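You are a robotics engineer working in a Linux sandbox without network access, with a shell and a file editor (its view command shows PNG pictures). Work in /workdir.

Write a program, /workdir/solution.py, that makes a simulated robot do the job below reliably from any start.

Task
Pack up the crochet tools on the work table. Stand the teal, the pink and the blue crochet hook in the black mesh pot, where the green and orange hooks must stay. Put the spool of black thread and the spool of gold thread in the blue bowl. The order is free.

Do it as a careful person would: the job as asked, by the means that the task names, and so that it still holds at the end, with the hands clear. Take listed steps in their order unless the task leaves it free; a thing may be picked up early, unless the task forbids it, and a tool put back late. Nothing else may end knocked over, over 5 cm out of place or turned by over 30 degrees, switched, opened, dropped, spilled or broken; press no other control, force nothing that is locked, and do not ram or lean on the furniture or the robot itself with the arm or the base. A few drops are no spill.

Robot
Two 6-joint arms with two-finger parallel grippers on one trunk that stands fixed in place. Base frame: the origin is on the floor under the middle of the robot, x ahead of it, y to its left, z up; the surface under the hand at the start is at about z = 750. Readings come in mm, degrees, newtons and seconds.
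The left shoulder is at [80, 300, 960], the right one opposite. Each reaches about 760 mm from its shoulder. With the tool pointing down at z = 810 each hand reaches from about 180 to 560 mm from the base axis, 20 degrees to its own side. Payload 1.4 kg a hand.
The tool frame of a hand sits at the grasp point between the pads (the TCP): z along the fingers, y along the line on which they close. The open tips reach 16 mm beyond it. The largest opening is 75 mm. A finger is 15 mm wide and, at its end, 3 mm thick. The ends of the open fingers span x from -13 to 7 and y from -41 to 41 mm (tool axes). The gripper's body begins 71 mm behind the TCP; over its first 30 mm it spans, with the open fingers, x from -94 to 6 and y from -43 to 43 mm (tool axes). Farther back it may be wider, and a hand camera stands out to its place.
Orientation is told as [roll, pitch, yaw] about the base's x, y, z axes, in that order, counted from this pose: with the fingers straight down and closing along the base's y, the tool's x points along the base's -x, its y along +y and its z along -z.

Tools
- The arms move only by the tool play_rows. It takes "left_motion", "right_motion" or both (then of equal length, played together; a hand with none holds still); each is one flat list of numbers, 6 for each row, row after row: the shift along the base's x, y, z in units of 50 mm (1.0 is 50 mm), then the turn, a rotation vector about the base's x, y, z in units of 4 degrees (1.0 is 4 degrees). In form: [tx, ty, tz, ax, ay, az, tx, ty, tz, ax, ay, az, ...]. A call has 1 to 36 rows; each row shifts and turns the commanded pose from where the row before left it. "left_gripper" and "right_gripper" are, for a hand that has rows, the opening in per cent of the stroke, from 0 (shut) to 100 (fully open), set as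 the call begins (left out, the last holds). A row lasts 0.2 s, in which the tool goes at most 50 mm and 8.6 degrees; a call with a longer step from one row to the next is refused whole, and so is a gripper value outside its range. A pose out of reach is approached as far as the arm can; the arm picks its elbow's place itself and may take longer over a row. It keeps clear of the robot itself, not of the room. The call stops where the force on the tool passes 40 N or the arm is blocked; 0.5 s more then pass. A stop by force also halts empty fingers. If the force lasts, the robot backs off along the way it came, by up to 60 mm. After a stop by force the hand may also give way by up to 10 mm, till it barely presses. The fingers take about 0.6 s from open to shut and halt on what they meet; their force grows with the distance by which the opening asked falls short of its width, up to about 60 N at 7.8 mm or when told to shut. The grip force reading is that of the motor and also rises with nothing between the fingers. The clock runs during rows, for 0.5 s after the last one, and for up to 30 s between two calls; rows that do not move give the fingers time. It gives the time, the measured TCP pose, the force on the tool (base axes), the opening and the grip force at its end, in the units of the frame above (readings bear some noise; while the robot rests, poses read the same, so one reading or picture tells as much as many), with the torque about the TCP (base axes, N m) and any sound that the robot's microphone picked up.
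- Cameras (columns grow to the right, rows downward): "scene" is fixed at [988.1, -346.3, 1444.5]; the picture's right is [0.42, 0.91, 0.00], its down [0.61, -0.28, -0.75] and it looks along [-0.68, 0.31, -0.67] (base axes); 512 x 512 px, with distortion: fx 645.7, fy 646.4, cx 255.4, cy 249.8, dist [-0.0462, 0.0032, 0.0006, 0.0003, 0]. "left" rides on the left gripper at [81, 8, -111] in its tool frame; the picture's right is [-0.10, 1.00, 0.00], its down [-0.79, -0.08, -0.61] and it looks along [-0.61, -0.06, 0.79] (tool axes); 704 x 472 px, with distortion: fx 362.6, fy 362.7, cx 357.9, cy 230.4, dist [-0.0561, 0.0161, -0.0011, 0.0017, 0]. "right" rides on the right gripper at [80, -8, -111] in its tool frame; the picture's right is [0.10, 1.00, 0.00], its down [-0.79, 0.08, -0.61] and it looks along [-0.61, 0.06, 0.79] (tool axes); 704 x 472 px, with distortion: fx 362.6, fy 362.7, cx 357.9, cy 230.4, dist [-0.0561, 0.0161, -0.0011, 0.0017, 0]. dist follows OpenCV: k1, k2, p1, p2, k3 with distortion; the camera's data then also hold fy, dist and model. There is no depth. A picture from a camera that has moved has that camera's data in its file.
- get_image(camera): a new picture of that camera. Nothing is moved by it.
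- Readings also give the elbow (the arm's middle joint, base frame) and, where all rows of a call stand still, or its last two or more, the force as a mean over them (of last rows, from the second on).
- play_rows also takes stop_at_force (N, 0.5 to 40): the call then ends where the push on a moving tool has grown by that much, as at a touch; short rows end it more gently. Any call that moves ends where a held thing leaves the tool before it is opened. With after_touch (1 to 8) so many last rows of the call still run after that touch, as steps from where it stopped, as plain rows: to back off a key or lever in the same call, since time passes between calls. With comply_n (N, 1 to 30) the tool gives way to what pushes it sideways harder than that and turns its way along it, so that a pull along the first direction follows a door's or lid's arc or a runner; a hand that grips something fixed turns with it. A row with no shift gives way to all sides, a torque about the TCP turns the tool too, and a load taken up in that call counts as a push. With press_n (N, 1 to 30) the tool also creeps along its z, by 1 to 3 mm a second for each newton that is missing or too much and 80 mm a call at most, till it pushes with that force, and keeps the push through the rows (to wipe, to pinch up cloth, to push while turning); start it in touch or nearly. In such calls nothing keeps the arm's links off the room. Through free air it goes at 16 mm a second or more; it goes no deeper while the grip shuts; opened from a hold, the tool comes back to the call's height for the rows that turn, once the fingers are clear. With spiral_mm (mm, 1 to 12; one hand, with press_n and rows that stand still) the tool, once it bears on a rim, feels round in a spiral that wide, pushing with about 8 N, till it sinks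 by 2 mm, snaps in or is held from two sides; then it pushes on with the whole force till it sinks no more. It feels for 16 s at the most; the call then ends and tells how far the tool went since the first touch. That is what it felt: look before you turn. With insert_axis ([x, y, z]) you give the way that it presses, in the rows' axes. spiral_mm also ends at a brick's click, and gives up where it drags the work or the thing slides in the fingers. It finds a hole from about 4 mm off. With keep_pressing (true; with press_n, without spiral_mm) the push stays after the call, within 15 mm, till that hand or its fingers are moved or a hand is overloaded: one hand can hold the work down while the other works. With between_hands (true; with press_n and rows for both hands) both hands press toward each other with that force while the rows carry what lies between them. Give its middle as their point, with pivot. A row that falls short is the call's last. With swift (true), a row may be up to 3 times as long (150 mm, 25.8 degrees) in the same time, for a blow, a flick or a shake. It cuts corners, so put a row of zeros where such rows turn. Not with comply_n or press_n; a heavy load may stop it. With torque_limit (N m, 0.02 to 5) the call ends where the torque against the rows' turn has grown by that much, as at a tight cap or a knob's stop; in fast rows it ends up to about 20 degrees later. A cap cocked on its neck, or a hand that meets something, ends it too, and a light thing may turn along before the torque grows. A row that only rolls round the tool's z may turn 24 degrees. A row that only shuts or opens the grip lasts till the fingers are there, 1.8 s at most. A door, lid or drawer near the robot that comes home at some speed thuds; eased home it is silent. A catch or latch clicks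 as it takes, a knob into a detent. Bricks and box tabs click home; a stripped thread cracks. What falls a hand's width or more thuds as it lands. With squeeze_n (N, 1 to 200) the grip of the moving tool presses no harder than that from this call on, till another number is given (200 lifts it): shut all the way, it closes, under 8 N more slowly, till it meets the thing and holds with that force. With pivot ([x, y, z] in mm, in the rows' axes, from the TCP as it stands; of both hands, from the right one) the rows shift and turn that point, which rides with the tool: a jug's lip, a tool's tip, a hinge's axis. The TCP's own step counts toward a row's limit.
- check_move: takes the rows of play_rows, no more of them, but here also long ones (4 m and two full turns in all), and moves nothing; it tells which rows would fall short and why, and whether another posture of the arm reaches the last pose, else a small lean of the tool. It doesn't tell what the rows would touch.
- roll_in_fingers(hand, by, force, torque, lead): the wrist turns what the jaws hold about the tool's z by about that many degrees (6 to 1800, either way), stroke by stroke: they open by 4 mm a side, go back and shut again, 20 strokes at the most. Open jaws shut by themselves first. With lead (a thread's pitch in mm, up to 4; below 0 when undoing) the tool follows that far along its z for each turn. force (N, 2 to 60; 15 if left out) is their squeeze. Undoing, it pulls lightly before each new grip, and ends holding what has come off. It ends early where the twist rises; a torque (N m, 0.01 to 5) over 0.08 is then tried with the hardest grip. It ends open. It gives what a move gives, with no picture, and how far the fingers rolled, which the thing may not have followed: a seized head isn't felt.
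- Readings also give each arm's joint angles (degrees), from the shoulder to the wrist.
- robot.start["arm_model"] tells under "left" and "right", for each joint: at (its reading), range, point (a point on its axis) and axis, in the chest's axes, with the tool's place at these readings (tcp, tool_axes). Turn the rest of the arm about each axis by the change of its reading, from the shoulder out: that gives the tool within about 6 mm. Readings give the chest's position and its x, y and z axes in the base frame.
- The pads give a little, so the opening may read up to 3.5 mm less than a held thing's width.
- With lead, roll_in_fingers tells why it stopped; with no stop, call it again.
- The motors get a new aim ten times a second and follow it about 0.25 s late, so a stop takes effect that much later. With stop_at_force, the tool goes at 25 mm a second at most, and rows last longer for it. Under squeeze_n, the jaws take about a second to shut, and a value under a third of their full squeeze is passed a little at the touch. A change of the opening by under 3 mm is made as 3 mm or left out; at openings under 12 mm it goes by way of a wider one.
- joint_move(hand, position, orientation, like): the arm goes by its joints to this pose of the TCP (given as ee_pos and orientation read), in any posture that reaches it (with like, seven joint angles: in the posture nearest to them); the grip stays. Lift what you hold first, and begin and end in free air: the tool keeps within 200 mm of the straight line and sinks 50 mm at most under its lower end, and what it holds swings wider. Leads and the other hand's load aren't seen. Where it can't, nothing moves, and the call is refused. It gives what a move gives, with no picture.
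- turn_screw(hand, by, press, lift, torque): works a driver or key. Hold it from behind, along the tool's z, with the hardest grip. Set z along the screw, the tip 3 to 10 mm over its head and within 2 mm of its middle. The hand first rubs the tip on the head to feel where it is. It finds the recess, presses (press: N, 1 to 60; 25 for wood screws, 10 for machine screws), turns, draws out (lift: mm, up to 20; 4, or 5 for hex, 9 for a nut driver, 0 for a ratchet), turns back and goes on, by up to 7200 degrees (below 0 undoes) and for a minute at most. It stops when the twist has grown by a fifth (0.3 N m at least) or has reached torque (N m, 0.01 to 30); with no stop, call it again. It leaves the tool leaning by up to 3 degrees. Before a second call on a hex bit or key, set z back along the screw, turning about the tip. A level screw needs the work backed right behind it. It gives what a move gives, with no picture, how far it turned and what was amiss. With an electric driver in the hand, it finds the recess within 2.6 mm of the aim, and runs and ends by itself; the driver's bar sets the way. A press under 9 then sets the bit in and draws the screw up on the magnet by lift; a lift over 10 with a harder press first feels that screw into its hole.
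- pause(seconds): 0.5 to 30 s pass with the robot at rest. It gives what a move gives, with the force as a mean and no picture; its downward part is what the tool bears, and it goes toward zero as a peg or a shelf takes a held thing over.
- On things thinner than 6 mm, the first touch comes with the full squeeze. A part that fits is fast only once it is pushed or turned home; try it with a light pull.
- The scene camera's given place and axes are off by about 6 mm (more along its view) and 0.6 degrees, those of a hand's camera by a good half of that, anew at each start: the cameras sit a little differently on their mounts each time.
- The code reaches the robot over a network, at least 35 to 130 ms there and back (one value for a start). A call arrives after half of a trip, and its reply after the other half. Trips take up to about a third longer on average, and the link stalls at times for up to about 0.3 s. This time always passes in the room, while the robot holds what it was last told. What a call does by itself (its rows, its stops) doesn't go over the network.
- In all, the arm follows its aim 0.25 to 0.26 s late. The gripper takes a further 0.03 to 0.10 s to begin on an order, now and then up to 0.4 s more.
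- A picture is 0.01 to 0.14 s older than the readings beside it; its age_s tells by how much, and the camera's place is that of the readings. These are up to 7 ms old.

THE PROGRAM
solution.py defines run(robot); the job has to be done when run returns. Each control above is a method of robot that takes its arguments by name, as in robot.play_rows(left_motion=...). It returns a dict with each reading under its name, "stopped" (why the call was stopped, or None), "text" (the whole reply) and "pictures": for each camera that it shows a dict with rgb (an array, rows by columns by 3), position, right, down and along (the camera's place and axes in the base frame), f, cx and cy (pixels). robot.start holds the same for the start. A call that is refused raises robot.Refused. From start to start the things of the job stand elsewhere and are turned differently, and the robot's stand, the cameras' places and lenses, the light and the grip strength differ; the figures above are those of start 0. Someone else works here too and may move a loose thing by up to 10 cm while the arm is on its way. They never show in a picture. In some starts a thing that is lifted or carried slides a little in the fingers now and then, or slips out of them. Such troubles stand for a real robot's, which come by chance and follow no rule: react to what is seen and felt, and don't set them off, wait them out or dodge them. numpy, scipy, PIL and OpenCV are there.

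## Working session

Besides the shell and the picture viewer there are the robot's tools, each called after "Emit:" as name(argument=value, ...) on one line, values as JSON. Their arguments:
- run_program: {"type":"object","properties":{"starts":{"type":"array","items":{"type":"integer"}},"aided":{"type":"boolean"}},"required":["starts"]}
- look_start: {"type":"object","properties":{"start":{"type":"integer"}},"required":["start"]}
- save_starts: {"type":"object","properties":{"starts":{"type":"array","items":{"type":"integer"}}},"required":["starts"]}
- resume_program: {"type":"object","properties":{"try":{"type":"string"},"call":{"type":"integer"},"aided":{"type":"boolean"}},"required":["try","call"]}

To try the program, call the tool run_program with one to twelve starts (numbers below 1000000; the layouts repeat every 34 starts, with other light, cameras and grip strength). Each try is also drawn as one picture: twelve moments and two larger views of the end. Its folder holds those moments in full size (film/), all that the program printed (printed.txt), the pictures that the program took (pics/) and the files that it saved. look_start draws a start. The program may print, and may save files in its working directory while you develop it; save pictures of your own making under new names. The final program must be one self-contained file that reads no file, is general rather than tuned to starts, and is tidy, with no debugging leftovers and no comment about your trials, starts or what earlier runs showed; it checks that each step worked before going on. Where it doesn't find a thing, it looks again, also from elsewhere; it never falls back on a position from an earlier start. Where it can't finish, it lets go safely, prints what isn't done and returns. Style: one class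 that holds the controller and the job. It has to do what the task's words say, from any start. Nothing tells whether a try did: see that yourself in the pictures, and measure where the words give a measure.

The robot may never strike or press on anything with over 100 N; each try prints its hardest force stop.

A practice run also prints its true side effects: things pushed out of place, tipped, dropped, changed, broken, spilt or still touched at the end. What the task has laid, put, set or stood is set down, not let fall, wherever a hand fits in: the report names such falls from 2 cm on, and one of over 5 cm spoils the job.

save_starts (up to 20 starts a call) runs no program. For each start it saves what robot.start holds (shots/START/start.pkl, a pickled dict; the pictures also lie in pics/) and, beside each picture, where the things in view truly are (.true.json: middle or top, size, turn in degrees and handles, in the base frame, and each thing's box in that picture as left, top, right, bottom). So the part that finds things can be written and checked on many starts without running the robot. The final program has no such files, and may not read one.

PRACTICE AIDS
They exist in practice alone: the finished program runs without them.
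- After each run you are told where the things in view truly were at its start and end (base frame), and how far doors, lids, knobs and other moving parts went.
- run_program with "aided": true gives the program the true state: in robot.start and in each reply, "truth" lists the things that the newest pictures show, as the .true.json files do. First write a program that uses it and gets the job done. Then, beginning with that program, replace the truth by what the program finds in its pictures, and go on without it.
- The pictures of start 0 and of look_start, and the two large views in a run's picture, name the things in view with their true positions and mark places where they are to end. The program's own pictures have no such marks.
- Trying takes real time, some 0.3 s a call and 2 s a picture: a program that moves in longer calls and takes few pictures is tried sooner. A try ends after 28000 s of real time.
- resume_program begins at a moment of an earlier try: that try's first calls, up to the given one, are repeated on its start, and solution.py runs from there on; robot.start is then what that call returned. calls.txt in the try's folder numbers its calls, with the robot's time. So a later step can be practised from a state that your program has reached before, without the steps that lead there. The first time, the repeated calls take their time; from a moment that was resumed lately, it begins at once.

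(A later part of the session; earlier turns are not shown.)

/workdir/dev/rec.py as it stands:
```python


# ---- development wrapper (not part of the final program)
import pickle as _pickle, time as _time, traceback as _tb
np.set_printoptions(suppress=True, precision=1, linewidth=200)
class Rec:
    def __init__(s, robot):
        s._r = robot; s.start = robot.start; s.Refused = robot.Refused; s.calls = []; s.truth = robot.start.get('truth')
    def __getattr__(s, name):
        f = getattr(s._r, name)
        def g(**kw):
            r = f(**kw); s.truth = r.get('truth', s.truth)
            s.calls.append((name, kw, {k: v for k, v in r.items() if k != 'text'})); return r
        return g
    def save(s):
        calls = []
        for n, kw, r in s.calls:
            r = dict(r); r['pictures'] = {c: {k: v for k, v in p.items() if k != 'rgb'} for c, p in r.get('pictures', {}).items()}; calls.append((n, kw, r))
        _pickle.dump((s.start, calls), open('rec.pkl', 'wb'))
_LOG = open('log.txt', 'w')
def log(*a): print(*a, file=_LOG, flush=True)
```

```bash
cd /workdir; wc -l src/*; cat dev/build.sh; cat src/a_head* src/b_kin* src/c_cam*
```

```text
   17 src/a_head.py
  128 src/b_kin.py
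  223 src/c_cam.py
  320 src/d_see.py
  117 src/e_room.py
  250 src/k_ctl.py
  211 src/l_plan.py
  364 src/m_job.py
 1630 total
cd /workdir && cat src/*.py dev/rec.py dev/trace.py > solution.py && python -c "import ast;ast.parse(open('solution.py').read())" && wc -l solution.py
"""Pack up the crochet tools: three hooks into the mesh pot, two spools into the blue bowl.

The robot first photographs the table with both hand cameras and calibrates its arms on the
cloth's texture. Every grasp and every release is then planned against what the cameras show,
looked at again from close by, and checked afterwards. Units are mm and degrees, in the base frame.
"""
from types import SimpleNamespace as Record

import cv2
import numpy as np
from scipy import ndimage
from scipy.optimize import least_squares, minimize
from scipy.spatial.transform import Rotation

TABLE = 750.0
UP = np.array([0.0, 0.0, 1.0])

# ---------------------------------------------------------------- the arms

SIDE = {"left": 1, "right": -1}
OTHER = {"left": "right", "right": "left"}
STROKE = 75.0
UPPER_ARM, FOREARM, WRIST, STRAIGHT_ELBOW = 264.0, 252.25, 74.0, 13.76
WRIST_TO_TCP = np.array([44.0, 0.0, 166.3])
JOINT_LOW = np.array([-148.0, -88.0, 30.0, -88.0, 2.0, -118.0])
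JOINT_HIGH = np.array([173.0, 118.0, 175.0, 88.0, 178.0, 118.0])
FINGERS_DOWN = np.diag([-1.0, 1.0, -1.0])
LINK_WEIGHTS = np.array([13.7, 9.8, 4.9, 3.9, 6.9])

# By how much friction makes each link trail its command, and which share of that the motor does not read.
FRICTION = np.array([0.32, 0.45, 0.3, 0.2, 0.28, 0.26])
UNREAD = np.array([0.44, 0, 0, 0, 0.28, 0.15])

# An arm's calibration: 6 joint offsets, 3 for the shift of its foot, 4 for the sag of joints 2 to 5
# per N m, 6 for the seat of its camera and 3 for the tilt of its foot. These are the prior's mean and spread.
ARM_MEAN = np.array([0.0] * 9 + [0.04, 0.11, 0.31, 0.63] + [0, 0, -1.3, 0, 0, 0] + [0, -1.0, 0])
ARM_SPREAD = np.array([1, 1, 1, 3, 3, 3, 12, 8, 5, 0.015, 0.04, 0.07, 0.12, 0.7, 0.5, 0.9, 0.35, 0.35, 0.35, 0.2, 0.4, 0.01])


def unit(v):
    return v / np.maximum(np.linalg.norm(v, axis=-1, keepdims=True), 1e-9)


def turn(axis, degrees):
    """Rotation matrices about the x, y or z axis (0, 1, 2)."""
    a = np.radians(degrees)
    i, j = (axis + 1) % 3, (axis + 2) % 3
    m = np.zeros(np.shape(a) + (3, 3))
    m[..., axis, axis] = 1
    m[..., i, i] = m[..., j, j] = np.cos(a)
    m[..., j, i] = np.sin(a)
    m[..., i, j] = -np.sin(a)
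    return m


def from_rotvec(degrees):
    return Rotation.from_rotvec(degrees, degrees=True).as_matrix()


def to_rotvec(matrix):
    return Rotation.from_matrix(matrix).as_rotvec(degrees=True)


def attitude(heading, pitch=0.0, bank=0.0, roll=0.0):
    """Tool axes for fingers that lean from straight down toward a heading, the camera behind them."""
    return turn(2, heading) @ turn(0, bank) @ turn(1, np.negative(pitch)) @ FINGERS_DOWN @ turn(2, roll)


def foot(hand):
    return np.array([60.0, 300.0 * SIDE[hand], 960.0])


def chain(hand, q):
    """Shoulder, elbow, wrist joint, wrist centre and TCP, the wrist's axes and the tool's axes."""
    q1, q2, q3, q4, q5, q6 = np.moveaxis(q, -1, 0)
    swing = turn(2, -SIDE[hand] * q1)
    wrist_axes = swing @ turn(1, q2 + q3 + q4)
    tool = wrist_axes @ turn(0, -SIDE[hand] * (q5 - 90)) @ turn(2, -SIDE[hand] * q6)
    links = [foot(hand) + 20 * swing[..., 0], UPPER_ARM * (swing @ turn(1, q2))[..., 2],
             FOREARM * (swing @ turn(1, q2 + q3 - STRAIGHT_ELBOW))[..., 2],
             WRIST * wrist_axes[..., 2], tool @ WRIST_TO_TCP]
    return np.cumsum(np.stack(links, -2), -2), wrist_axes, tool


def forward(hand, q):
    points, _, tool = chain(hand, q)
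    return points[..., 4, :], tool


def inverse(hand, p, axes):
    """Joint angles for a tool pose; out of reach, the elbow's angle lies below its range."""
    w = p - axes @ WRIST_TO_TCP - foot(hand)
    swing = np.degrees(np.arctan2(w[..., 1], w[..., 0]))
    m = turn(2, -swing) @ axes
    pitch = np.arctan2(m[..., 0, 2], m[..., 2, 2]) % (2 * np.pi)
    out = np.hypot(w[..., 0], w[..., 1]) - 20 - WRIST * np.sin(pitch)
    rise = w[..., 2] - WRIST * np.cos(pitch)
    cosine = (out ** 2 + rise ** 2 - UPPER_ARM ** 2 - FOREARM ** 2) / (2 * UPPER_ARM * FOREARM)
    bend = np.arccos(np.clip(cosine, -1, 1)) - np.sqrt(2 * np.maximum(cosine - 1, 0))
    lift = np.arctan2(out, rise) - np.arctan2(FOREARM * np.sin(bend), UPPER_ARM + FOREARM * np.cos(bend))
    q2, q3 = np.degrees(lift), np.degrees(bend) + STRAIGHT_ELBOW
    q5 = 90 + SIDE[hand] * np.degrees(np.arcsin(np.clip(m[..., 1, 2], -1, 1)))
    q6 = -SIDE[hand] * np.degrees(np.arctan2(m[..., 1, 0], m[..., 1, 1]))
    return np.stack([-SIDE[hand] * swing, q2, q3, np.degrees(pitch) - q2 - q3, q5, q6], -1)


def joint_margin(q):
    return np.minimum(q - JOINT_LOW, JOINT_HIGH - q).min(-1)


def within_limits(q):
    """Joint angles held to their ranges; where the elbow is too straight, the hand is drawn in along the arm."""
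    short = np.maximum(JOINT_LOW[2] - q[..., 2:3], 0)
    return np.clip(q + short * [0, -0.5, 1, -0.5, 0, 0], JOINT_LOW, JOINT_HIGH)


def joint_error(hand, q, calibration):
    """How far the links stand from the motors' readings: fixed offsets and sag under their weight."""
    points, wrist_axes, tool = chain(hand, q)
    masses = np.concatenate([(points[..., :3, :] + points[..., 1:4, :]) / 2, points[..., 3:4, :],
                             (points[..., 4, :] + tool @ [-40.0, 0, -95])[..., None, :]], -2)
    error = np.zeros(np.shape(q)) + calibration[:6]
    for j in range(4):
        axis = wrist_axes[..., 1] if j < 3 else -SIDE[hand] * wrist_axes[..., 0]
        moment = (LINK_WEIGHTS[j:, None] * (masses[..., j:, :] - points[..., j:j + 1, :])).sum(-2) / 1000
        error[..., j + 1] += calibration[9 + j] * (moment[..., 0] * axis[..., 1] - moment[..., 1] * axis[..., 0])
    return error


def true_chain(hand, q, calibration):
    """Where the joints and the TCP truly are at the motors' angles, and the tool's axes."""
    points, _, tool = chain(hand, q + joint_error(hand, q, calibration))
    tilt = from_rotvec(calibration[19:])
    return (points - foot(hand)) @ tilt.T + foot(hand) + calibration[6:9], tilt @ tool


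def true_pose(hand, q, calibration):
    points, tool = true_chain(hand, q, calibration)
    return points[..., 4, :], tool


def motor_angles(hand, p, axes, calibration):
    tilt = from_rotvec(calibration[19:])
    q = inverse(hand, (p - calibration[6:9] - foot(hand)) @ tilt + foot(hand), tilt.T @ axes)
    return q - joint_error(hand, q - calibration[:6], calibration)
# ---------------------------------------------------------------- cameras

# Hull of one finger, measured from its pad, and the outlines of both as the left camera sees them.
FINGER_HULL = np.array([(7, 0, 17), (7, 3.5, 16), (7, 10, -14), (7, 25, -54), (7, 25, -72), (7, 2, -72),
                        (-6, 0, 17), (-13, 0, 13), (-60, 2, -30), (-94, 2, -50), (-94, 25, -72)], float)
FINGER_OUTLINES = [
    [(6, -40.8, 15.4), (6, -43, 6), (6, -45.3, -7.5), (6, -46.6, -12.7), (6, -50.7, -21.2), (6, -54.8, -29.8)],
    [(6, 40.5, 13.9), (6, 42.4, 1.5), (6, 45, -10.6), (6, 47.1, -16.7), (6, 51.7, -28.7)],
    [(4.5, -37.5, 16.4), (-1.6, -37.5, 15.7), (-8.1, -38, 13.8), (-18.2, -38.7, 5.5), (-36.5, -40, -12.4)],
    [(4.1, 37.5, 17.7), (-5.3, 37.5, 18.7), (-15.1, 38, 13.9), (-25.4, 38.7, 5.7), (-41.7, 40, -11.4)]]


def nominal_seat(hand):
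    """Place and axes (right, down, along) of a hand's camera in the tool frame."""
    s = SIDE[hand]
    axes = [[-0.0974 * s, -0.787, -0.6092], [0.9952, -0.077 * s, -0.0597 * s], [0, -0.6122, 0.7907]]
    return np.array([80.45, 7.9 * s, -111.5]), Rotation.from_matrix(axes).as_matrix()


def make_view(name, picture):
    axes = Rotation.from_matrix(np.column_stack([picture[k] for k in ("right", "down", "along")])).as_matrix()
    lens = np.array([[picture["f"], 0, picture["cx"]], [0, picture.get("fy", picture["f"]), picture["cy"]], [0, 0, 1.0]])
    return Record(name=name, rgb=np.asarray(picture["rgb"]), place=np.array(picture["position"], float), axes=axes,
                  lens=lens, dist=np.array(picture.get("dist", np.zeros(5)), float))


def project(view, points):
    """Pixels of points; what lies behind or far beside the camera lands outside the picture."""
    c = (points - view.place) @ view.axes
    depth = np.maximum(c[..., 2], 0.6 * np.hypot(c[..., 0], c[..., 1]) + 1e-6)
    x, y = c[..., 0] / depth, c[..., 1] / depth
    k1, k2, p1, p2, k3 = view.dist
    r2 = x * x + y * y
    gain = 1 + r2 * (k1 + r2 * (k2 + r2 * k3))
    u = x * gain + 2 * p1 * x * y + p2 * (r2 + 2 * x * x)
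    v = y * gain + 2 * p2 * x * y + p1 * (r2 + 2 * y * y)
    return np.stack([view.lens[0, 0] * u + view.lens[0, 2], view.lens[1, 1] * v + view.lens[1, 2]], -1)


def rays(view, pixels):
    flat = cv2.undistortPoints(np.asarray(pixels, float).reshape(-1, 1, 2), view.lens, view.dist)[:, 0]
    return unit(np.column_stack([flat, np.ones(len(flat))]) @ view.axes.T)


def meet_plane(origin, directions, point, normal=UP):
    return origin + directions * (((point - origin) @ normal) / (directions @ normal))[..., None]


def sample(image, pixels):
    """The image's values at pixels of any shape; 0 outside."""
    flat = pixels.reshape(-1, 2).astype(np.float32)
    rows = np.resize(flat, (-(-len(flat) // 512), 512, 2))
    values = cv2.remap(image, rows, None, cv2.INTER_LINEAR)
    return values.reshape((-1,) + image.shape[2:])[:len(flat)].reshape(pixels.shape[:-1] + image.shape[2:])


def blur(image, sigma):
    return cv2.GaussianBlur(image, (0, 0), sigma)


def fill_hull(mask, view, points):
    ahead = (points - view.place) @ view.axes[:, 2] > 5
    if ahead.sum() > 2:
        cv2.fillConvexPoly(mask, cv2.convexHull(project(view, points[ahead]).astype(np.int32)), 1)
    return mask


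def robot_mask(view, arms, margin):
    """1 where the robot hides the room; arms maps a hand to its joint points, tool axes and opening."""
    mask = np.zeros(view.rgb.shape[:2], np.uint8)
    ball = unit(np.array(np.meshgrid(*[[-1.0, 0, 1]] * 3)).reshape(3, -1).T)
    for hand, (joints, tool, opening) in arms.items():
        for s in (1, -1):
            fill_hull(mask, view, joints[4] + ((FINGER_HULL + [0, opening / 2, 0]) * [1, s, 1]) @ tool.T)
        body = np.array(np.meshgrid([7.0, -95], [-50.0, 50], [-63.0, -100])).reshape(3, -1).T
        fill_hull(mask, view, joints[4] + body @ tool.T)
        if hand != view.name:
            neck, stalk, lens = joints[4] + np.array([[-44, 0, -100], [-20, 0, -124], [86, 0, -124]]) @ tool.T
            for a, b, radius in [(joints[0], joints[1], 45), (joints[1], joints[2], 45), (joints[2], joints[3], 62),
                                 (joints[3], neck, 42), (stalk, lens, 14)]:
                fill_hull(mask, view, np.vstack([a + radius * ball, b + radius * ball]))
    return cv2.dilate(mask, np.ones((2 * margin + 1,) * 2, np.uint8))


def seat_from_fingers(hand, views):
    """The camera's place in the tool frame, from the outline of the open fingers, which never moves."""
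    slopes = []
    for view in views:
        grey = blur(np.log(view.rgb.mean(2, dtype=np.float32) + 10), 0.8)
        slopes.append(np.hypot(cv2.Sobel(grey, cv2.CV_32F, 1, 0), cv2.Sobel(grey, cv2.CV_32F, 0, 1)))
    edges = np.sqrt(np.minimum(np.median(slopes, 0), 0.8)).astype(np.float32)
    edges -= blur(edges, 5)
    outline = np.vstack([np.linspace(a, b, 8) for line in FINGER_OUTLINES for a, b in zip(line, line[1:])])
    outline[:, 1] *= SIDE[hand]
    place, axes = nominal_seat(hand)
    camera = Record(place=np.zeros(3), axes=axes, lens=views[0].lens, dist=views[0].dist)
    for span, steps, sigma in ((10, 21, 1.5), (1.6, 9, 0.7), (0.4, 9, 0.5)):
        places = place + np.array(np.meshgrid(*[np.linspace(-span, span, steps)] * 3)).reshape(3, -1).T
        place = places[sample(blur(edges, sigma), project(camera, outline - places[:, None])).mean(1).argmax()]
    return place


# ---------------------------------------------------------------- registration on the cloth

def table_grid(step):
    x, y = np.meshgrid(np.arange(270.0, 920, step), np.arange(-500.0, 500, step), indexing="ij")
    return np.stack([x, y, np.full_like(x, TABLE)], -1)


CLOTH_STEP = 1.5
CLOTH = table_grid(CLOTH_STEP)


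def pixel_size(view, points):
    """Length on the table that one pixel covers."""
    return ((points - view.place) ** 2).sum(-1) / max(view.place[2] - TABLE, 1) / view.lens[0, 0]


def cloth_texture(view):
    """The bare cloth's mottling as seen from above, and the weight that each of its cells deserves."""
    smooth = blur(view.rgb.astype(np.float32), 1.2)
    bare = (np.ptp(smooth, axis=2) < 0.22 * (smooth.max(2) + 25)) & (smooth.mean(2) < 115) & (view.hidden == 0)
    bare = cv2.erode(bare.astype(np.uint8), np.ones((5, 5), np.uint8)).astype(np.float32)
    pixels, size = project(view, CLOTH), pixel_size(view, CLOTH)
    valid = ((sample(bare, pixels) > 0.99) & (size < 3.5)).astype(np.float32)
    grey = sample(np.log(blur(view.rgb.mean(2, dtype=np.float32), 0.8) + 12), pixels) * valid
    fine, broad = (blur(grey, sigma) / (blur(valid, sigma) + 1e-4) for sigma in (1.2, 7))
    return np.clip(fine - broad, -0.12, 0.12) * valid, (valid / (1 + size)).astype(np.float32)


def blend_textures(textures):
    weight = sum(w for _, w in textures)
    return sum(t * w for t, w in textures) / (weight + 1e-6), weight


def match_textures(a, b, radius, step=16, half=16):
    """Pairs of table points at which two textures show the same patch, outliers removed."""
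    shared = cv2.blur(((a[1] > 0) & (b[1] > 0)).astype(np.float32), (2 * half + 1,) * 2)
    edge = half + radius
    pairs = []
    for i, j in np.argwhere(shared[edge:-edge:step, edge:-edge:step] > 0.7) * step + edge:
        fit = cv2.matchTemplate(b[0][i - edge:i + edge + 1, j - edge:j + edge + 1],
                                a[0][i - half:i + half + 1, j - half:j + half + 1], cv2.TM_CCOEFF_NORMED)
        r, c = np.unravel_index(fit.argmax(), fit.shape)
        if fit[r, c] > 0.5 and 0 < r < 2 * radius and 0 < c < 2 * radius:
            peak = [k - radius + (f[0] - f[2]) / (2 * (f[0] + f[2] - 2 * f[1]) - 1e-9)
                    for k, f in ((r, fit[r - 1:r + 2, c]), (c, fit[r, c - 1:c + 2]))]
            pairs.append((CLOTH[i, j], CLOTH[i, j] + CLOTH_STEP * np.append(peak, 0)))
    pairs = np.array(pairs).reshape(-1, 2, 3)
    if len(pairs) < 8:
        return pairs[:0]
    warp, inliers = cv2.findHomography(pairs[:, 0, :2].copy(), pairs[:, 1, :2].copy(), cv2.RANSAC, 3.0)
    return pairs[:0] if warp is None or inliers.sum() < 8 else pairs[inliers.ravel() > 0]


def register(view, reference, radii, spread):
    """Correct a view's pose till its cloth agrees with the reference; False leaves it as it was."""
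    place, axes, change = view.place, view.axes, np.zeros(6)
    for radius in radii:
        pairs = match_textures(cloth_texture(view), reference, radius, step=12)
        if len(pairs) < 10:
            view.place, view.axes = place, axes
            return False
        seen = (pairs[:, 0] - view.place) @ view.axes

        def misfit(x):
            hits = meet_plane(place + x[:3], seen @ (from_rotvec(x[3:]) @ axes).T, TABLE * UP)
            return np.append((hits - pairs[:, 1])[:, :2], x / np.repeat(spread, 3))

        change = least_squares(misfit, change, loss="soft_l1").x
        view.place, view.axes = place + change[:3], from_rotvec(change[3:]) @ axes
    return True


def camera_pose(hand, q, seat, calibration):
    p, tool = true_pose(hand, q, calibration)
    return p + tool @ (seat + calibration[13:16]), tool @ from_rotvec(calibration[16:19]) @ nominal_seat(hand)[1]


def soften(errors, scale):
    """Errors for a least-squares fit in which outliers count less."""
    return errors / (1 + (errors / scale) ** 2) ** 0.25


def adjust(views, seats, calibrations, scene_pose):
    """Bundle adjustment of the views' poses and both arms' calibrations over all pairs of views."""
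    textures = [cloth_texture(view) for view in views]
    index, seen, spread = [], [], []
    for a in range(len(views)):
        for b in range(a):
            pairs = match_textures(textures[a], textures[b], 6, step=22)
            index += [(a, b)] * len(pairs)
            seen.append(np.stack([(pairs[:, k] - views[v].place) @ views[v].axes for k, v in enumerate((a, b))], 1))
            spread.append(0.6 + 0.3 * (pixel_size(views[a], pairs[:, 0]) + pixel_size(views[b], pairs[:, 1])))
    index, seen, spread = np.array(index, int).reshape(-1, 2), np.vstack(seen), np.concatenate(spread)
    places, axes = np.array([v.place for v in views]), np.array([v.axes for v in views])
    own = {name: [i for i, v in enumerate(views) if v.name == name] for name in ("scene", *SIDE)}

    def unpack(x):
        change = x[:6 * len(views)].reshape(-1, 6)
        arms = dict(zip(SIDE, x[6 * len(views):].reshape(2, -1)))
        return places + change[:, :3], from_rotvec(change[:, 3:]) @ axes, arms

    def misfit(x):
        place, axis, arms = unpack(x)
        hits = meet_plane(place[index], np.einsum("nkij,nkj->nki", axis[index], seen), TABLE * UP)
        terms = [soften((hits[:, 0] - hits[:, 1])[:, :2] / spread[:, None], 1)]
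        for name, rows in own.items():
            if rows and name == "scene":
                terms += [(place[rows] - scene_pose[0]) / 5, to_rotvec(axis[rows] @ scene_pose[1].T) / 0.45]
            elif rows:
                p, a = camera_pose(name, np.array([views[i].q for i in rows]), seats[name], arms[name])
                terms += [soften((place[rows] - p) / 0.7, 1.5), soften(to_rotvec(axis[rows] @ a.transpose(0, 2, 1)) / 0.13, 1.5)]
        terms += [(arms[hand] - ARM_MEAN) / ARM_SPREAD for hand in SIDE]
        return np.concatenate([t.ravel() for t in terms])

    start = np.concatenate([np.zeros(6 * len(views)), calibrations["left"], calibrations["right"]])
    place, axis, arms = unpack(least_squares(misfit, start, method="lm", ftol=1e-3, max_nfev=8 * len(start)).x)
    for view, p, a in zip(views, place, axis):
        view.place, view.axes = p, a
    return arms
```

```bash
cd /workdir; cat src/d_see*
```

```text
# ---------------------------------------------------------------- finding things

HOOK_LENGTH = 149.0
HOOK_RADIUS = {"teal": 2.0, "pink": 2.2, "blue": 3.0, "green": 2.2, "orange": 2.5}
SPOOL_RADIUS, SPOOL_LENGTH = 10.0, 56.0
BOWL_RADIUS, BOWL_RIM, BOWL_FLOOR = 54.5, TABLE + 46, TABLE + 4
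POT_RADIUS, POT_RIM, POT_FLOOR = 40.0, TABLE + 98, TABLE + 4
CLOTH_TINT = np.array([1.07, 0.975, 0.955])

# Hue, its tolerance and the least saturation of each colour.
HUES = {"teal": (186, 15, 0.3), "pink": (334, 17, 0.25), "blue": (224, 15, 0.35), "green": (120, 45, 0.16),
        "orange": (24, 15, 0.45), "gold": (40, 24, 0.38), "bowl": (205, 19, 0.15)}


def ramp(x, low, high):
    return np.clip((x - low) / (high - low), 0, 1)


def develop(view):
    """Balance a view's colours on the cloth and note the cloth's brightness."""
    pixels = project(view, CLOTH[100::5, ::5].reshape(-1, 3))
    colours = sample(view.rgb.astype(np.float32), pixels)[seen_at(view, pixels)]
    colours = colours[(np.ptp(colours, axis=1) < 0.3 * colours.max(1)) & (colours.mean(1) < 120)]
    cloth = np.median(colours, 0) if len(colours) > 50 else 50 * CLOTH_TINT
    view.level = float(cloth.mean())
    view.colour = blur((view.rgb * (CLOTH_TINT * view.level / cloth)).astype(np.float32), 0.6)
    view.maps = {}


def seen_at(view, pixels):
    return sample(1 - view.hidden, pixels) > 0


def colour_map(view, name):
    """How much each pixel looks like the named colour, from 0 to 1."""
    if name not in view.maps:
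        hue, saturation, value = cv2.split(cv2.cvtColor(view.colour, cv2.COLOR_RGB2HSV))
        level = min(view.level, 60)
        if name == "white":
            red, _, blue = cv2.split(view.colour)
            likeness = ramp(value / level, 1.6, 2.6) * ramp(saturation, 0.45, 0.33) * ramp(red / (blue + 1), 0.8, 0.92)
        elif name == "black":
            likeness = ramp(view.colour[..., 1] / level, 2.0, 1.3) * (1 - colour_map(view, "gold")) * (1 - colour_map(view, "bowl"))
        elif name == "wire":
            grey = np.log(view.colour.min(2) + 10)
            likeness = ramp(cv2.morphologyEx(grey, cv2.MORPH_TOPHAT, np.ones((9, 9))), 0.1, 0.7)
        elif name == "clutter":
            likeness = np.maximum(ramp(value / view.level, 2.0, 2.6), ramp(saturation * value / (value + 30), 0.2, 0.3))
        else:
            centre, tolerance, least = HUES[name]
            likeness = (ramp(np.abs((hue - centre + 180) % 360 - 180), tolerance, 0.6 * tolerance)
                        * ramp(saturation, 0.6 * least, 1.2 * least) * ramp(saturation * value / level, 0.5 * least, 1.5 * least))
        view.maps[name] = (likeness * (1 - view.hidden)).astype(np.float32)
    return view.maps[name]


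def look_up(view, name, points):
    """A colour map's values at points in space, and whether the view shows them."""
    pixels = project(view, points)
    return sample(colour_map(view, name), pixels), seen_at(view, pixels)


def ring(radius, count):
    angles = np.linspace(0, 2 * np.pi, count, endpoint=False)
    return radius * np.column_stack([np.cos(angles), np.sin(angles), np.zeros(count)])


def pixel_span(view, points):
    return np.linalg.norm(points - view.place, axis=-1, keepdims=True) / view.lens[0, 0]


def ridge(views, name, points, direction):
    """Mean contrast of a hook's colour against both sides of it, and the weight of the views that show it."""
    total, weight = 0.0, 0.0
    for view in views:
        span = pixel_span(view, points)
        across = unit(np.cross(direction, points - view.place))
        core, seen = look_up(view, name, points + 0.5 * HOOK_RADIUS[name] * np.multiply.outer([-1, 1], across))
        sides, _ = look_up(view, name, points + np.multiply.outer([-1, 1], across * (HOOK_RADIUS[name] + 3 + 2 * span)))
        share = seen.all(0) / (0.7 + span[..., 0])
        total, weight = total + share * (core.mean(0) - sides.max(0)), weight + share
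    return total / np.maximum(weight, 1e-6), weight


def hook_cloud(views, name, plane, inside):
    """Points where a hook's colour is seen: on a plane, or else at the depth on which the views agree."""
    cloud = [np.zeros((0, 3))]
    for view in views:
        mask = (colour_map(view, name) > 0.5).astype(np.uint8)
        depth = cv2.distanceTransform(mask, cv2.DIST_L2, 3)
        pixels = np.argwhere((depth > 0) & (depth >= cv2.dilate(depth, np.ones((3, 3)))))[:, ::-1]
        if len(pixels):
            directions = rays(view, pixels[::len(pixels) // 200 + 1])
            if plane:
                cloud.append(meet_plane(view.place, directions, *plane))
            else:
                points = view.place + directions[:, None] * np.arange(60.0, 620, 2)[:, None] * (1 + (view.name == "scene"))
                votes = sum(look_up(other, name, points)[0] for other in views if other is not view) * inside(points)
                best = votes.argmax(1)
                cloud.append(points[np.arange(len(best)), best][votes.max(1) > 0.5])
    cloud = np.vstack(cloud)
    return cloud[inside(cloud)]


def centre_hook(views, name, ends, plane):
    """Shift a hook's ends sideways onto the middle of its colour in all views."""
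    t = np.linspace(0.04, 0.96, 24)[:, None]
    taps = np.linspace(-1, 1, 17)[:, None]
    for reach in (5.0, 3.5, 3.0):
        direction, points = unit(ends[1] - ends[0]), ends[0] + t * (ends[1] - ends[0])
        first = unit(np.cross(direction, plane[1] if plane else UP + [1e-3, 0, 0]))
        free = np.array([first] if plane else [first, np.cross(direction, first)])
        rows, offsets = [0.15 * np.eye(2 * len(free))], [np.zeros(2 * len(free))]
        for view in views:
            span = pixel_span(view, points)
            across, offset = unit(np.cross(direction, points - view.place)), taps * (HOOK_RADIUS[name] + reach)
            values, seen = look_up(view, name, points + offset[..., None] * across)
            weight = seen.all(0) * ramp(values.max(0) - values[[0, -1]].max(0), 0.2, 0.7) / (0.5 + span[:, 0])
            rows.append(weight[:, None] * np.hstack([(1 - t) * across @ free.T, t * across @ free.T]))
            offsets.append(weight * (values * offset).sum(0) / (values.sum(0) + 1e-6))
        ends = ends + np.linalg.lstsq(np.vstack(rows), np.concatenate(offsets), rcond=None)[0].reshape(2, -1) @ free
    return ends


def slide_hook(views, name, middles, directions, step):
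    """For each line, the stretch of a hook's length that shows its colour best: middles, scores, shares seen."""
    along = np.arange(-HOOK_LENGTH, HOOK_LENGTH, step)
    contrast, weight = ridge(views, name, middles[:, None] + along[:, None] * directions[:, None], directions[:, None])
    seen = np.minimum(weight / 0.4, 1)
    gain, share = (ndimage.uniform_filter1d(v, int(HOOK_LENGTH / step), mode="constant") for v in ((contrast - 0.2) * seen, seen))
    best = (gain - 1e-5 * np.abs(along)).argmax(1)
    rows = np.arange(len(best))
    return middles + along[best, None] * directions, gain[rows, best] + 0.2 * share[rows, best], share[rows, best]


def find_hook(views, name, inside, plane=None):
    """The best match for a hook among the points that inside() accepts, on a plane (point, normal) if given."""
    cloud = hook_cloud(views, name, plane, inside)
    if len(cloud) < 6:
        return None
    a, b = cloud[np.random.default_rng(0).integers(len(cloud), size=(2, 3000))]
    keep = np.flatnonzero(np.abs(np.linalg.norm(a - b, axis=1) - 85) < 65)[:500]
    if not len(keep):
        return None
    middles, directions = (a + b)[keep] / 2, unit(a - b)[keep]
    middles, scores, _ = slide_hook(views, name, middles, directions, 7.0)
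    found = []
    for i in np.argsort(-scores)[:4]:
        ends = centre_hook(views, name, middles[i] + np.outer([-0.5, 0.5], HOOK_LENGTH * directions[i]), plane)
        direction = unit(ends[1:] - ends[:1])
        middle, score, share = slide_hook(views, name, ends.mean(0)[None], direction, 0.5)
        found.append(Record(ends=middle + np.outer([-0.5, 0.5], HOOK_LENGTH * direction), score=score[0], share=share[0]))
    return max(found, key=lambda hook: hook.score)


def aim_at_hook(view, name, ends):
    """A hook shifted across the line of sight to where one view shows it."""
    ends = centre_hook([view], name, ends, None)
    direction = unit(ends[1:] - ends[:1])
    _, score, share = slide_hook([view], name, ends.mean(0)[None], direction, 2.0)
    return Record(ends=ends, score=score[0], share=share[0])


def spool_score(views, name, middles, axes):
    """How well spools of the named thread match the views: two pale flanges that stand out, and thread between them."""
    patches = [("white", [(27, 0, 0), (27, 7.5, 0), (27, -7.5, 0), (27, 5, 6), (27, 5, -6), (27, -4, 7), (27, -4, -7)]),
               ("white", [(27, 0, 13.5), (27, 0, -13.5), (30, -9, 9), (30, -9, -9), (30, -12.5, 0)]),
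               ("white", [(-26.5, 10, 0), (-26.5, 8, 6), (-26.5, 8, -6)]),
               ("white", [(-32, 12, 0), (-27, 3, 14), (-27, 3, -14)]),
               (name, [(t, 8, s) for t in (-17, -6, 6, 17) for s in (-4, 4)]),
               ("gold", [(t, 0, s) for t in (-12, 8) for s in (-14, 14)])]
    total, weight = 0.0, 0.0
    for view in views:
        toward = unit(view.place - middles)
        local = frame(axes * np.where((toward * axes).sum(-1, keepdims=True) < 0, -1, 1), toward)
        values, seen = zip(*(look_up(view, colour, carry(middles, local, np.array(points))) for colour, points in patches))
        share = seen[0].all(1) * (seen[4].mean(1) > 0.4) / (0.7 + pixel_span(view, middles)[:, 0])
        total += share * np.array([v.sum(1) / np.maximum(s.sum(1), 1) for v, s in zip(values, seen)])
        weight += share
    disc, around, flange, beyond, thread, beside = total / (weight + 1e-6)
    hidden_foot = 0.55 * np.abs(axes[:, 2])
    return (np.maximum(disc - 0.75 * around, 0) * ramp(thread - 0.7 * beside, 0.05, 0.7)
            * (hidden_foot + (1 - hidden_foot) * ramp(flange - beyond, 0.05, 0.5)) * weight / (weight + 0.07 * len(views)))


def find_spool(views, name, floor, inside, lying, earlier=()):
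    """The best match for a spool that stands or lies at a height, its middle accepted by inside().

    What already matched in the earlier views belongs to the clutter and is discounted.
    """
    def score(middles, axes):
        scores = spool_score(views, name, middles, axes)
        return scores - spool_score(earlier, name, middles, axes) if earlier else scores

    flanges = table_grid(3.0 if lying else 2.5) + UP * (floor - TABLE + (SPOOL_RADIUS if lying else SPOOL_LENGTH - 1))
    values, seen = np.sum([look_up(view, "white", flanges) for view in views], 0)
    flanges = flanges[values > (0.25 if lying else 0.5) * np.maximum(seen, 1)]
    if earlier:
        values, seen = np.sum([look_up(view, "white", flanges) for view in earlier], 0)
        flanges = flanges[values < 0.5 * np.maximum(seen, 1)]
    axes = ring(1, 24) if lying else UP[None]
    middles, axes = (flanges[:, None] - 27 * axes).reshape(-1, 3), np.tile(axes, (len(flanges), 1))
    middles, axes = middles[inside(middles)], axes[inside(middles)]
    if not len(middles):
        return None
    best = score(middles, axes).argmax()
    middle, axis = middles[best], axes[best]
    for span in (4.0, 2.5):
        x, y, angle = combinations(*[np.linspace(-span, span, 9)] * 2, np.arange(-3, 4) * span if lying else [0])
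        middles, axes = middle + np.column_stack([x, y, 0 * x]), turn(2, angle) @ axis
        scores = score(middles, axes)
        weights = np.exp((scores - scores.max()) / 0.04)
        middle, axis = weights @ middles / weights.sum(), unit(weights @ axes)
    return Record(ends=middle + np.outer([-0.5, 0.5], SPOOL_LENGTH * axis), score=scores.max())


def aim_at_spool(view, name, ends):
    """A spool shifted across the line of sight to where one view shows it."""
    middle, axis = ends.mean(0), unit(ends[1] - ends[0])
    across = frame(middle - view.place, [0.01, 0, 1])[:, 1:]
    for span in (10.0, 3.0):
        middles = middle + np.column_stack(combinations(*[np.linspace(-span, span, 15)] * 2)) @ across.T
        scores = spool_score([view], name, middles, np.tile(axis, (len(middles), 1)))
        weights = np.exp((scores - scores.max()) / 0.04)
        middle = weights @ middles / weights.sum()
    return Record(ends=ends + middle - ends.mean(0), score=scores.max())


def best_of(matches, least):
    return max([match for match in matches if match and match.score > least], key=lambda match: match.score, default=None)


def rim_score(views, name, centres):
    """How well the views show a vessel's rim round each centre: the pot's as a pale line, the bowl's as its outline."""
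    outward = ring(1, 60)
    points = centres[:, None] - 1.5 * UP + outward * (POT_RADIUS - 1.5 if name == "pot" else BOWL_RADIUS)
    usual = points.mean(0)
    total, weight = 0.0, 0.0
    for view in views:
        span, toward = pixel_span(view, usual), unit(view.place - usual)
        step = unit(np.cross(np.cross(UP, outward), toward)) * (1.5 + 2 * span)
        brightness = np.log(view.colour[..., 2] + 15)
        inner, middle, outer = (sample(brightness, project(view, points + k * step)) for k in (-1, 0, 1))
        line, edge = 2 * middle - inner - outer, inner - outer
        seen = seen_at(view, project(view, usual)) & (toward[:, 2] > 0.3)
        if name == "bowl":
            line, edge, seen = edge, line, seen & ((toward * outward).sum(1) < 0.25 * toward[:, 2])
        share = seen / (0.7 + span[:, 0])
        total += (np.clip(line / 0.7, -1, 1) - np.minimum(np.abs(edge), 1) / 3) @ share
        weight += max(share.sum(), 20 / (0.7 + span.mean()) / len(views))
    return total / weight


def fit_rim(views, name, centre, directions):
    """A vessel's centre, shifted in the plane of two directions till its rim fits the views."""
    for span in (9.0, 1.5):
        centres = centre + np.column_stack(combinations(*[np.linspace(-span, span, 19)] * 2)) @ directions.T
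        scores = rim_score(views, name, centres)
        weights = np.exp((scores - scores.max()) / 0.03)
        centre = weights @ centres / weights.sum()
    return Record(centre=centre, score=scores.max())


def find_vessel(views, name):
    """The circle at the rim's height that shows the vessel's colour just inside it and lacks it at other radii."""
    colour, height, radii = (("wire", POT_RIM, POT_RADIUS + np.array([-1.5, -8, 5])) if name == "pot" else
                             ("bowl", BOWL_RIM, BOWL_RADIUS + np.array([-4, 3])))
    cells = table_grid(1.5) + UP * (height - TABLE)
    looks = [(*look_up(view, colour, cells), 1 / (0.7 + pixel_span(view, cells)[..., 0])) for view in views]
    weight = sum(seen * share for _, seen, share in looks)
    mean = (sum(value * share for value, _, share in looks) / (weight + 0.05)).astype(np.float32)
    distance = 1.5 * np.hypot(*np.mgrid[-45:46, -45:46])
    bands = np.exp(-((distance - radii[:, None, None]) / 1.8) ** 2)
    bands /= bands.sum((1, 2), keepdims=True)
    scores = cv2.filter2D(mean, -1, bands[0] - bands[1:].mean(0), borderType=cv2.BORDER_CONSTANT)
    return fit_rim(views, name, cells.reshape(-1, 3)[scores.argmax()], np.eye(3)[:, :2])


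GROUND_STEP = 2.5
GROUND = table_grid(GROUND_STEP)


def measure_ground(views, shapes):
    """Heights of the clutter on the ground grid, and the table's outline; shapes are point sets to leave out.

    The room is swept level by level: a surface lies where the views agree on its texture.
    """
    layers = []
    for view in views:
        tops = np.zeros(view.hidden.shape, np.float32)
        for points in shapes:
            tops = np.maximum(tops, fill_hull(np.zeros_like(view.hidden), view, points) * np.float32(points[:, 2].max() - TABLE))
        tops[view.hidden > 0] = np.inf
        layers.append((np.dstack([blur(np.log(view.colour.max(2) + 15), 0.7), tops == 0, colour_map(view, "clutter")]), tops))

    def level(height):
        total = energy = count = clutter = empty = 0.0
        for view, (layer, tops) in zip(views, layers):
            pixels = project(view, GROUND + UP * height)
            grey, seen, likeness = cv2.split(sample(layer, pixels))
            seen = (seen > 0.99).astype(np.float32)
            texture = (grey - blur(grey * seen, 2.4) / (blur(seen, 2.4) + 1e-4)) * seen
            texture /= np.sqrt(blur(texture ** 2, 2.4) + 1e-3)
            total, energy, count, clutter = total + texture, energy + texture ** 2, count + seen, clutter + likeness * seen
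            empty = empty + sample(((tops > 0) & (tops < height + 3)).astype(np.float32), pixels)
        return blur((total ** 2 - energy) / np.maximum(count * (count - 1), 12), 2.4), clutter / np.maximum(count + empty, 1), count

    levels = np.arange(1.5, 125, 3)
    agreement, clutter, count = (np.array(part) for part in zip(*map(level, levels)))
    bare = cv2.morphologyEx(((clutter[0] < 0.3) & (count[0] > 1)).astype(np.uint8), cv2.MORPH_OPEN, np.ones((11, 11)))
    parts = ndimage.label(bare)[0]
    cloth = (parts == 1 + np.bincount(parts.ravel())[1:].argmax()).astype(np.uint8)
    table = cv2.fillConvexPoly(np.zeros_like(cloth), cv2.convexHull(cv2.findNonZero(cloth)), 1) > 0
    scores = agreement * ramp(clutter, 0.35, 0.75) * ramp(count, 2, 5) - 0.08 * ramp(levels, 50, 80)[:, None, None]
    scores[0] = np.maximum(agreement[0], 0.1)
    heights = ndimage.grey_opening(ndimage.median_filter(levels[scores.argmax(0)] - levels[0], 5), 6)
    heights = np.maximum(heights + 1.5 * (heights > 0), 3.0 * ((clutter[0] > 0.4) & (count[0] > 1)))
    return heights * ndimage.binary_erosion(table, iterations=4), table
```

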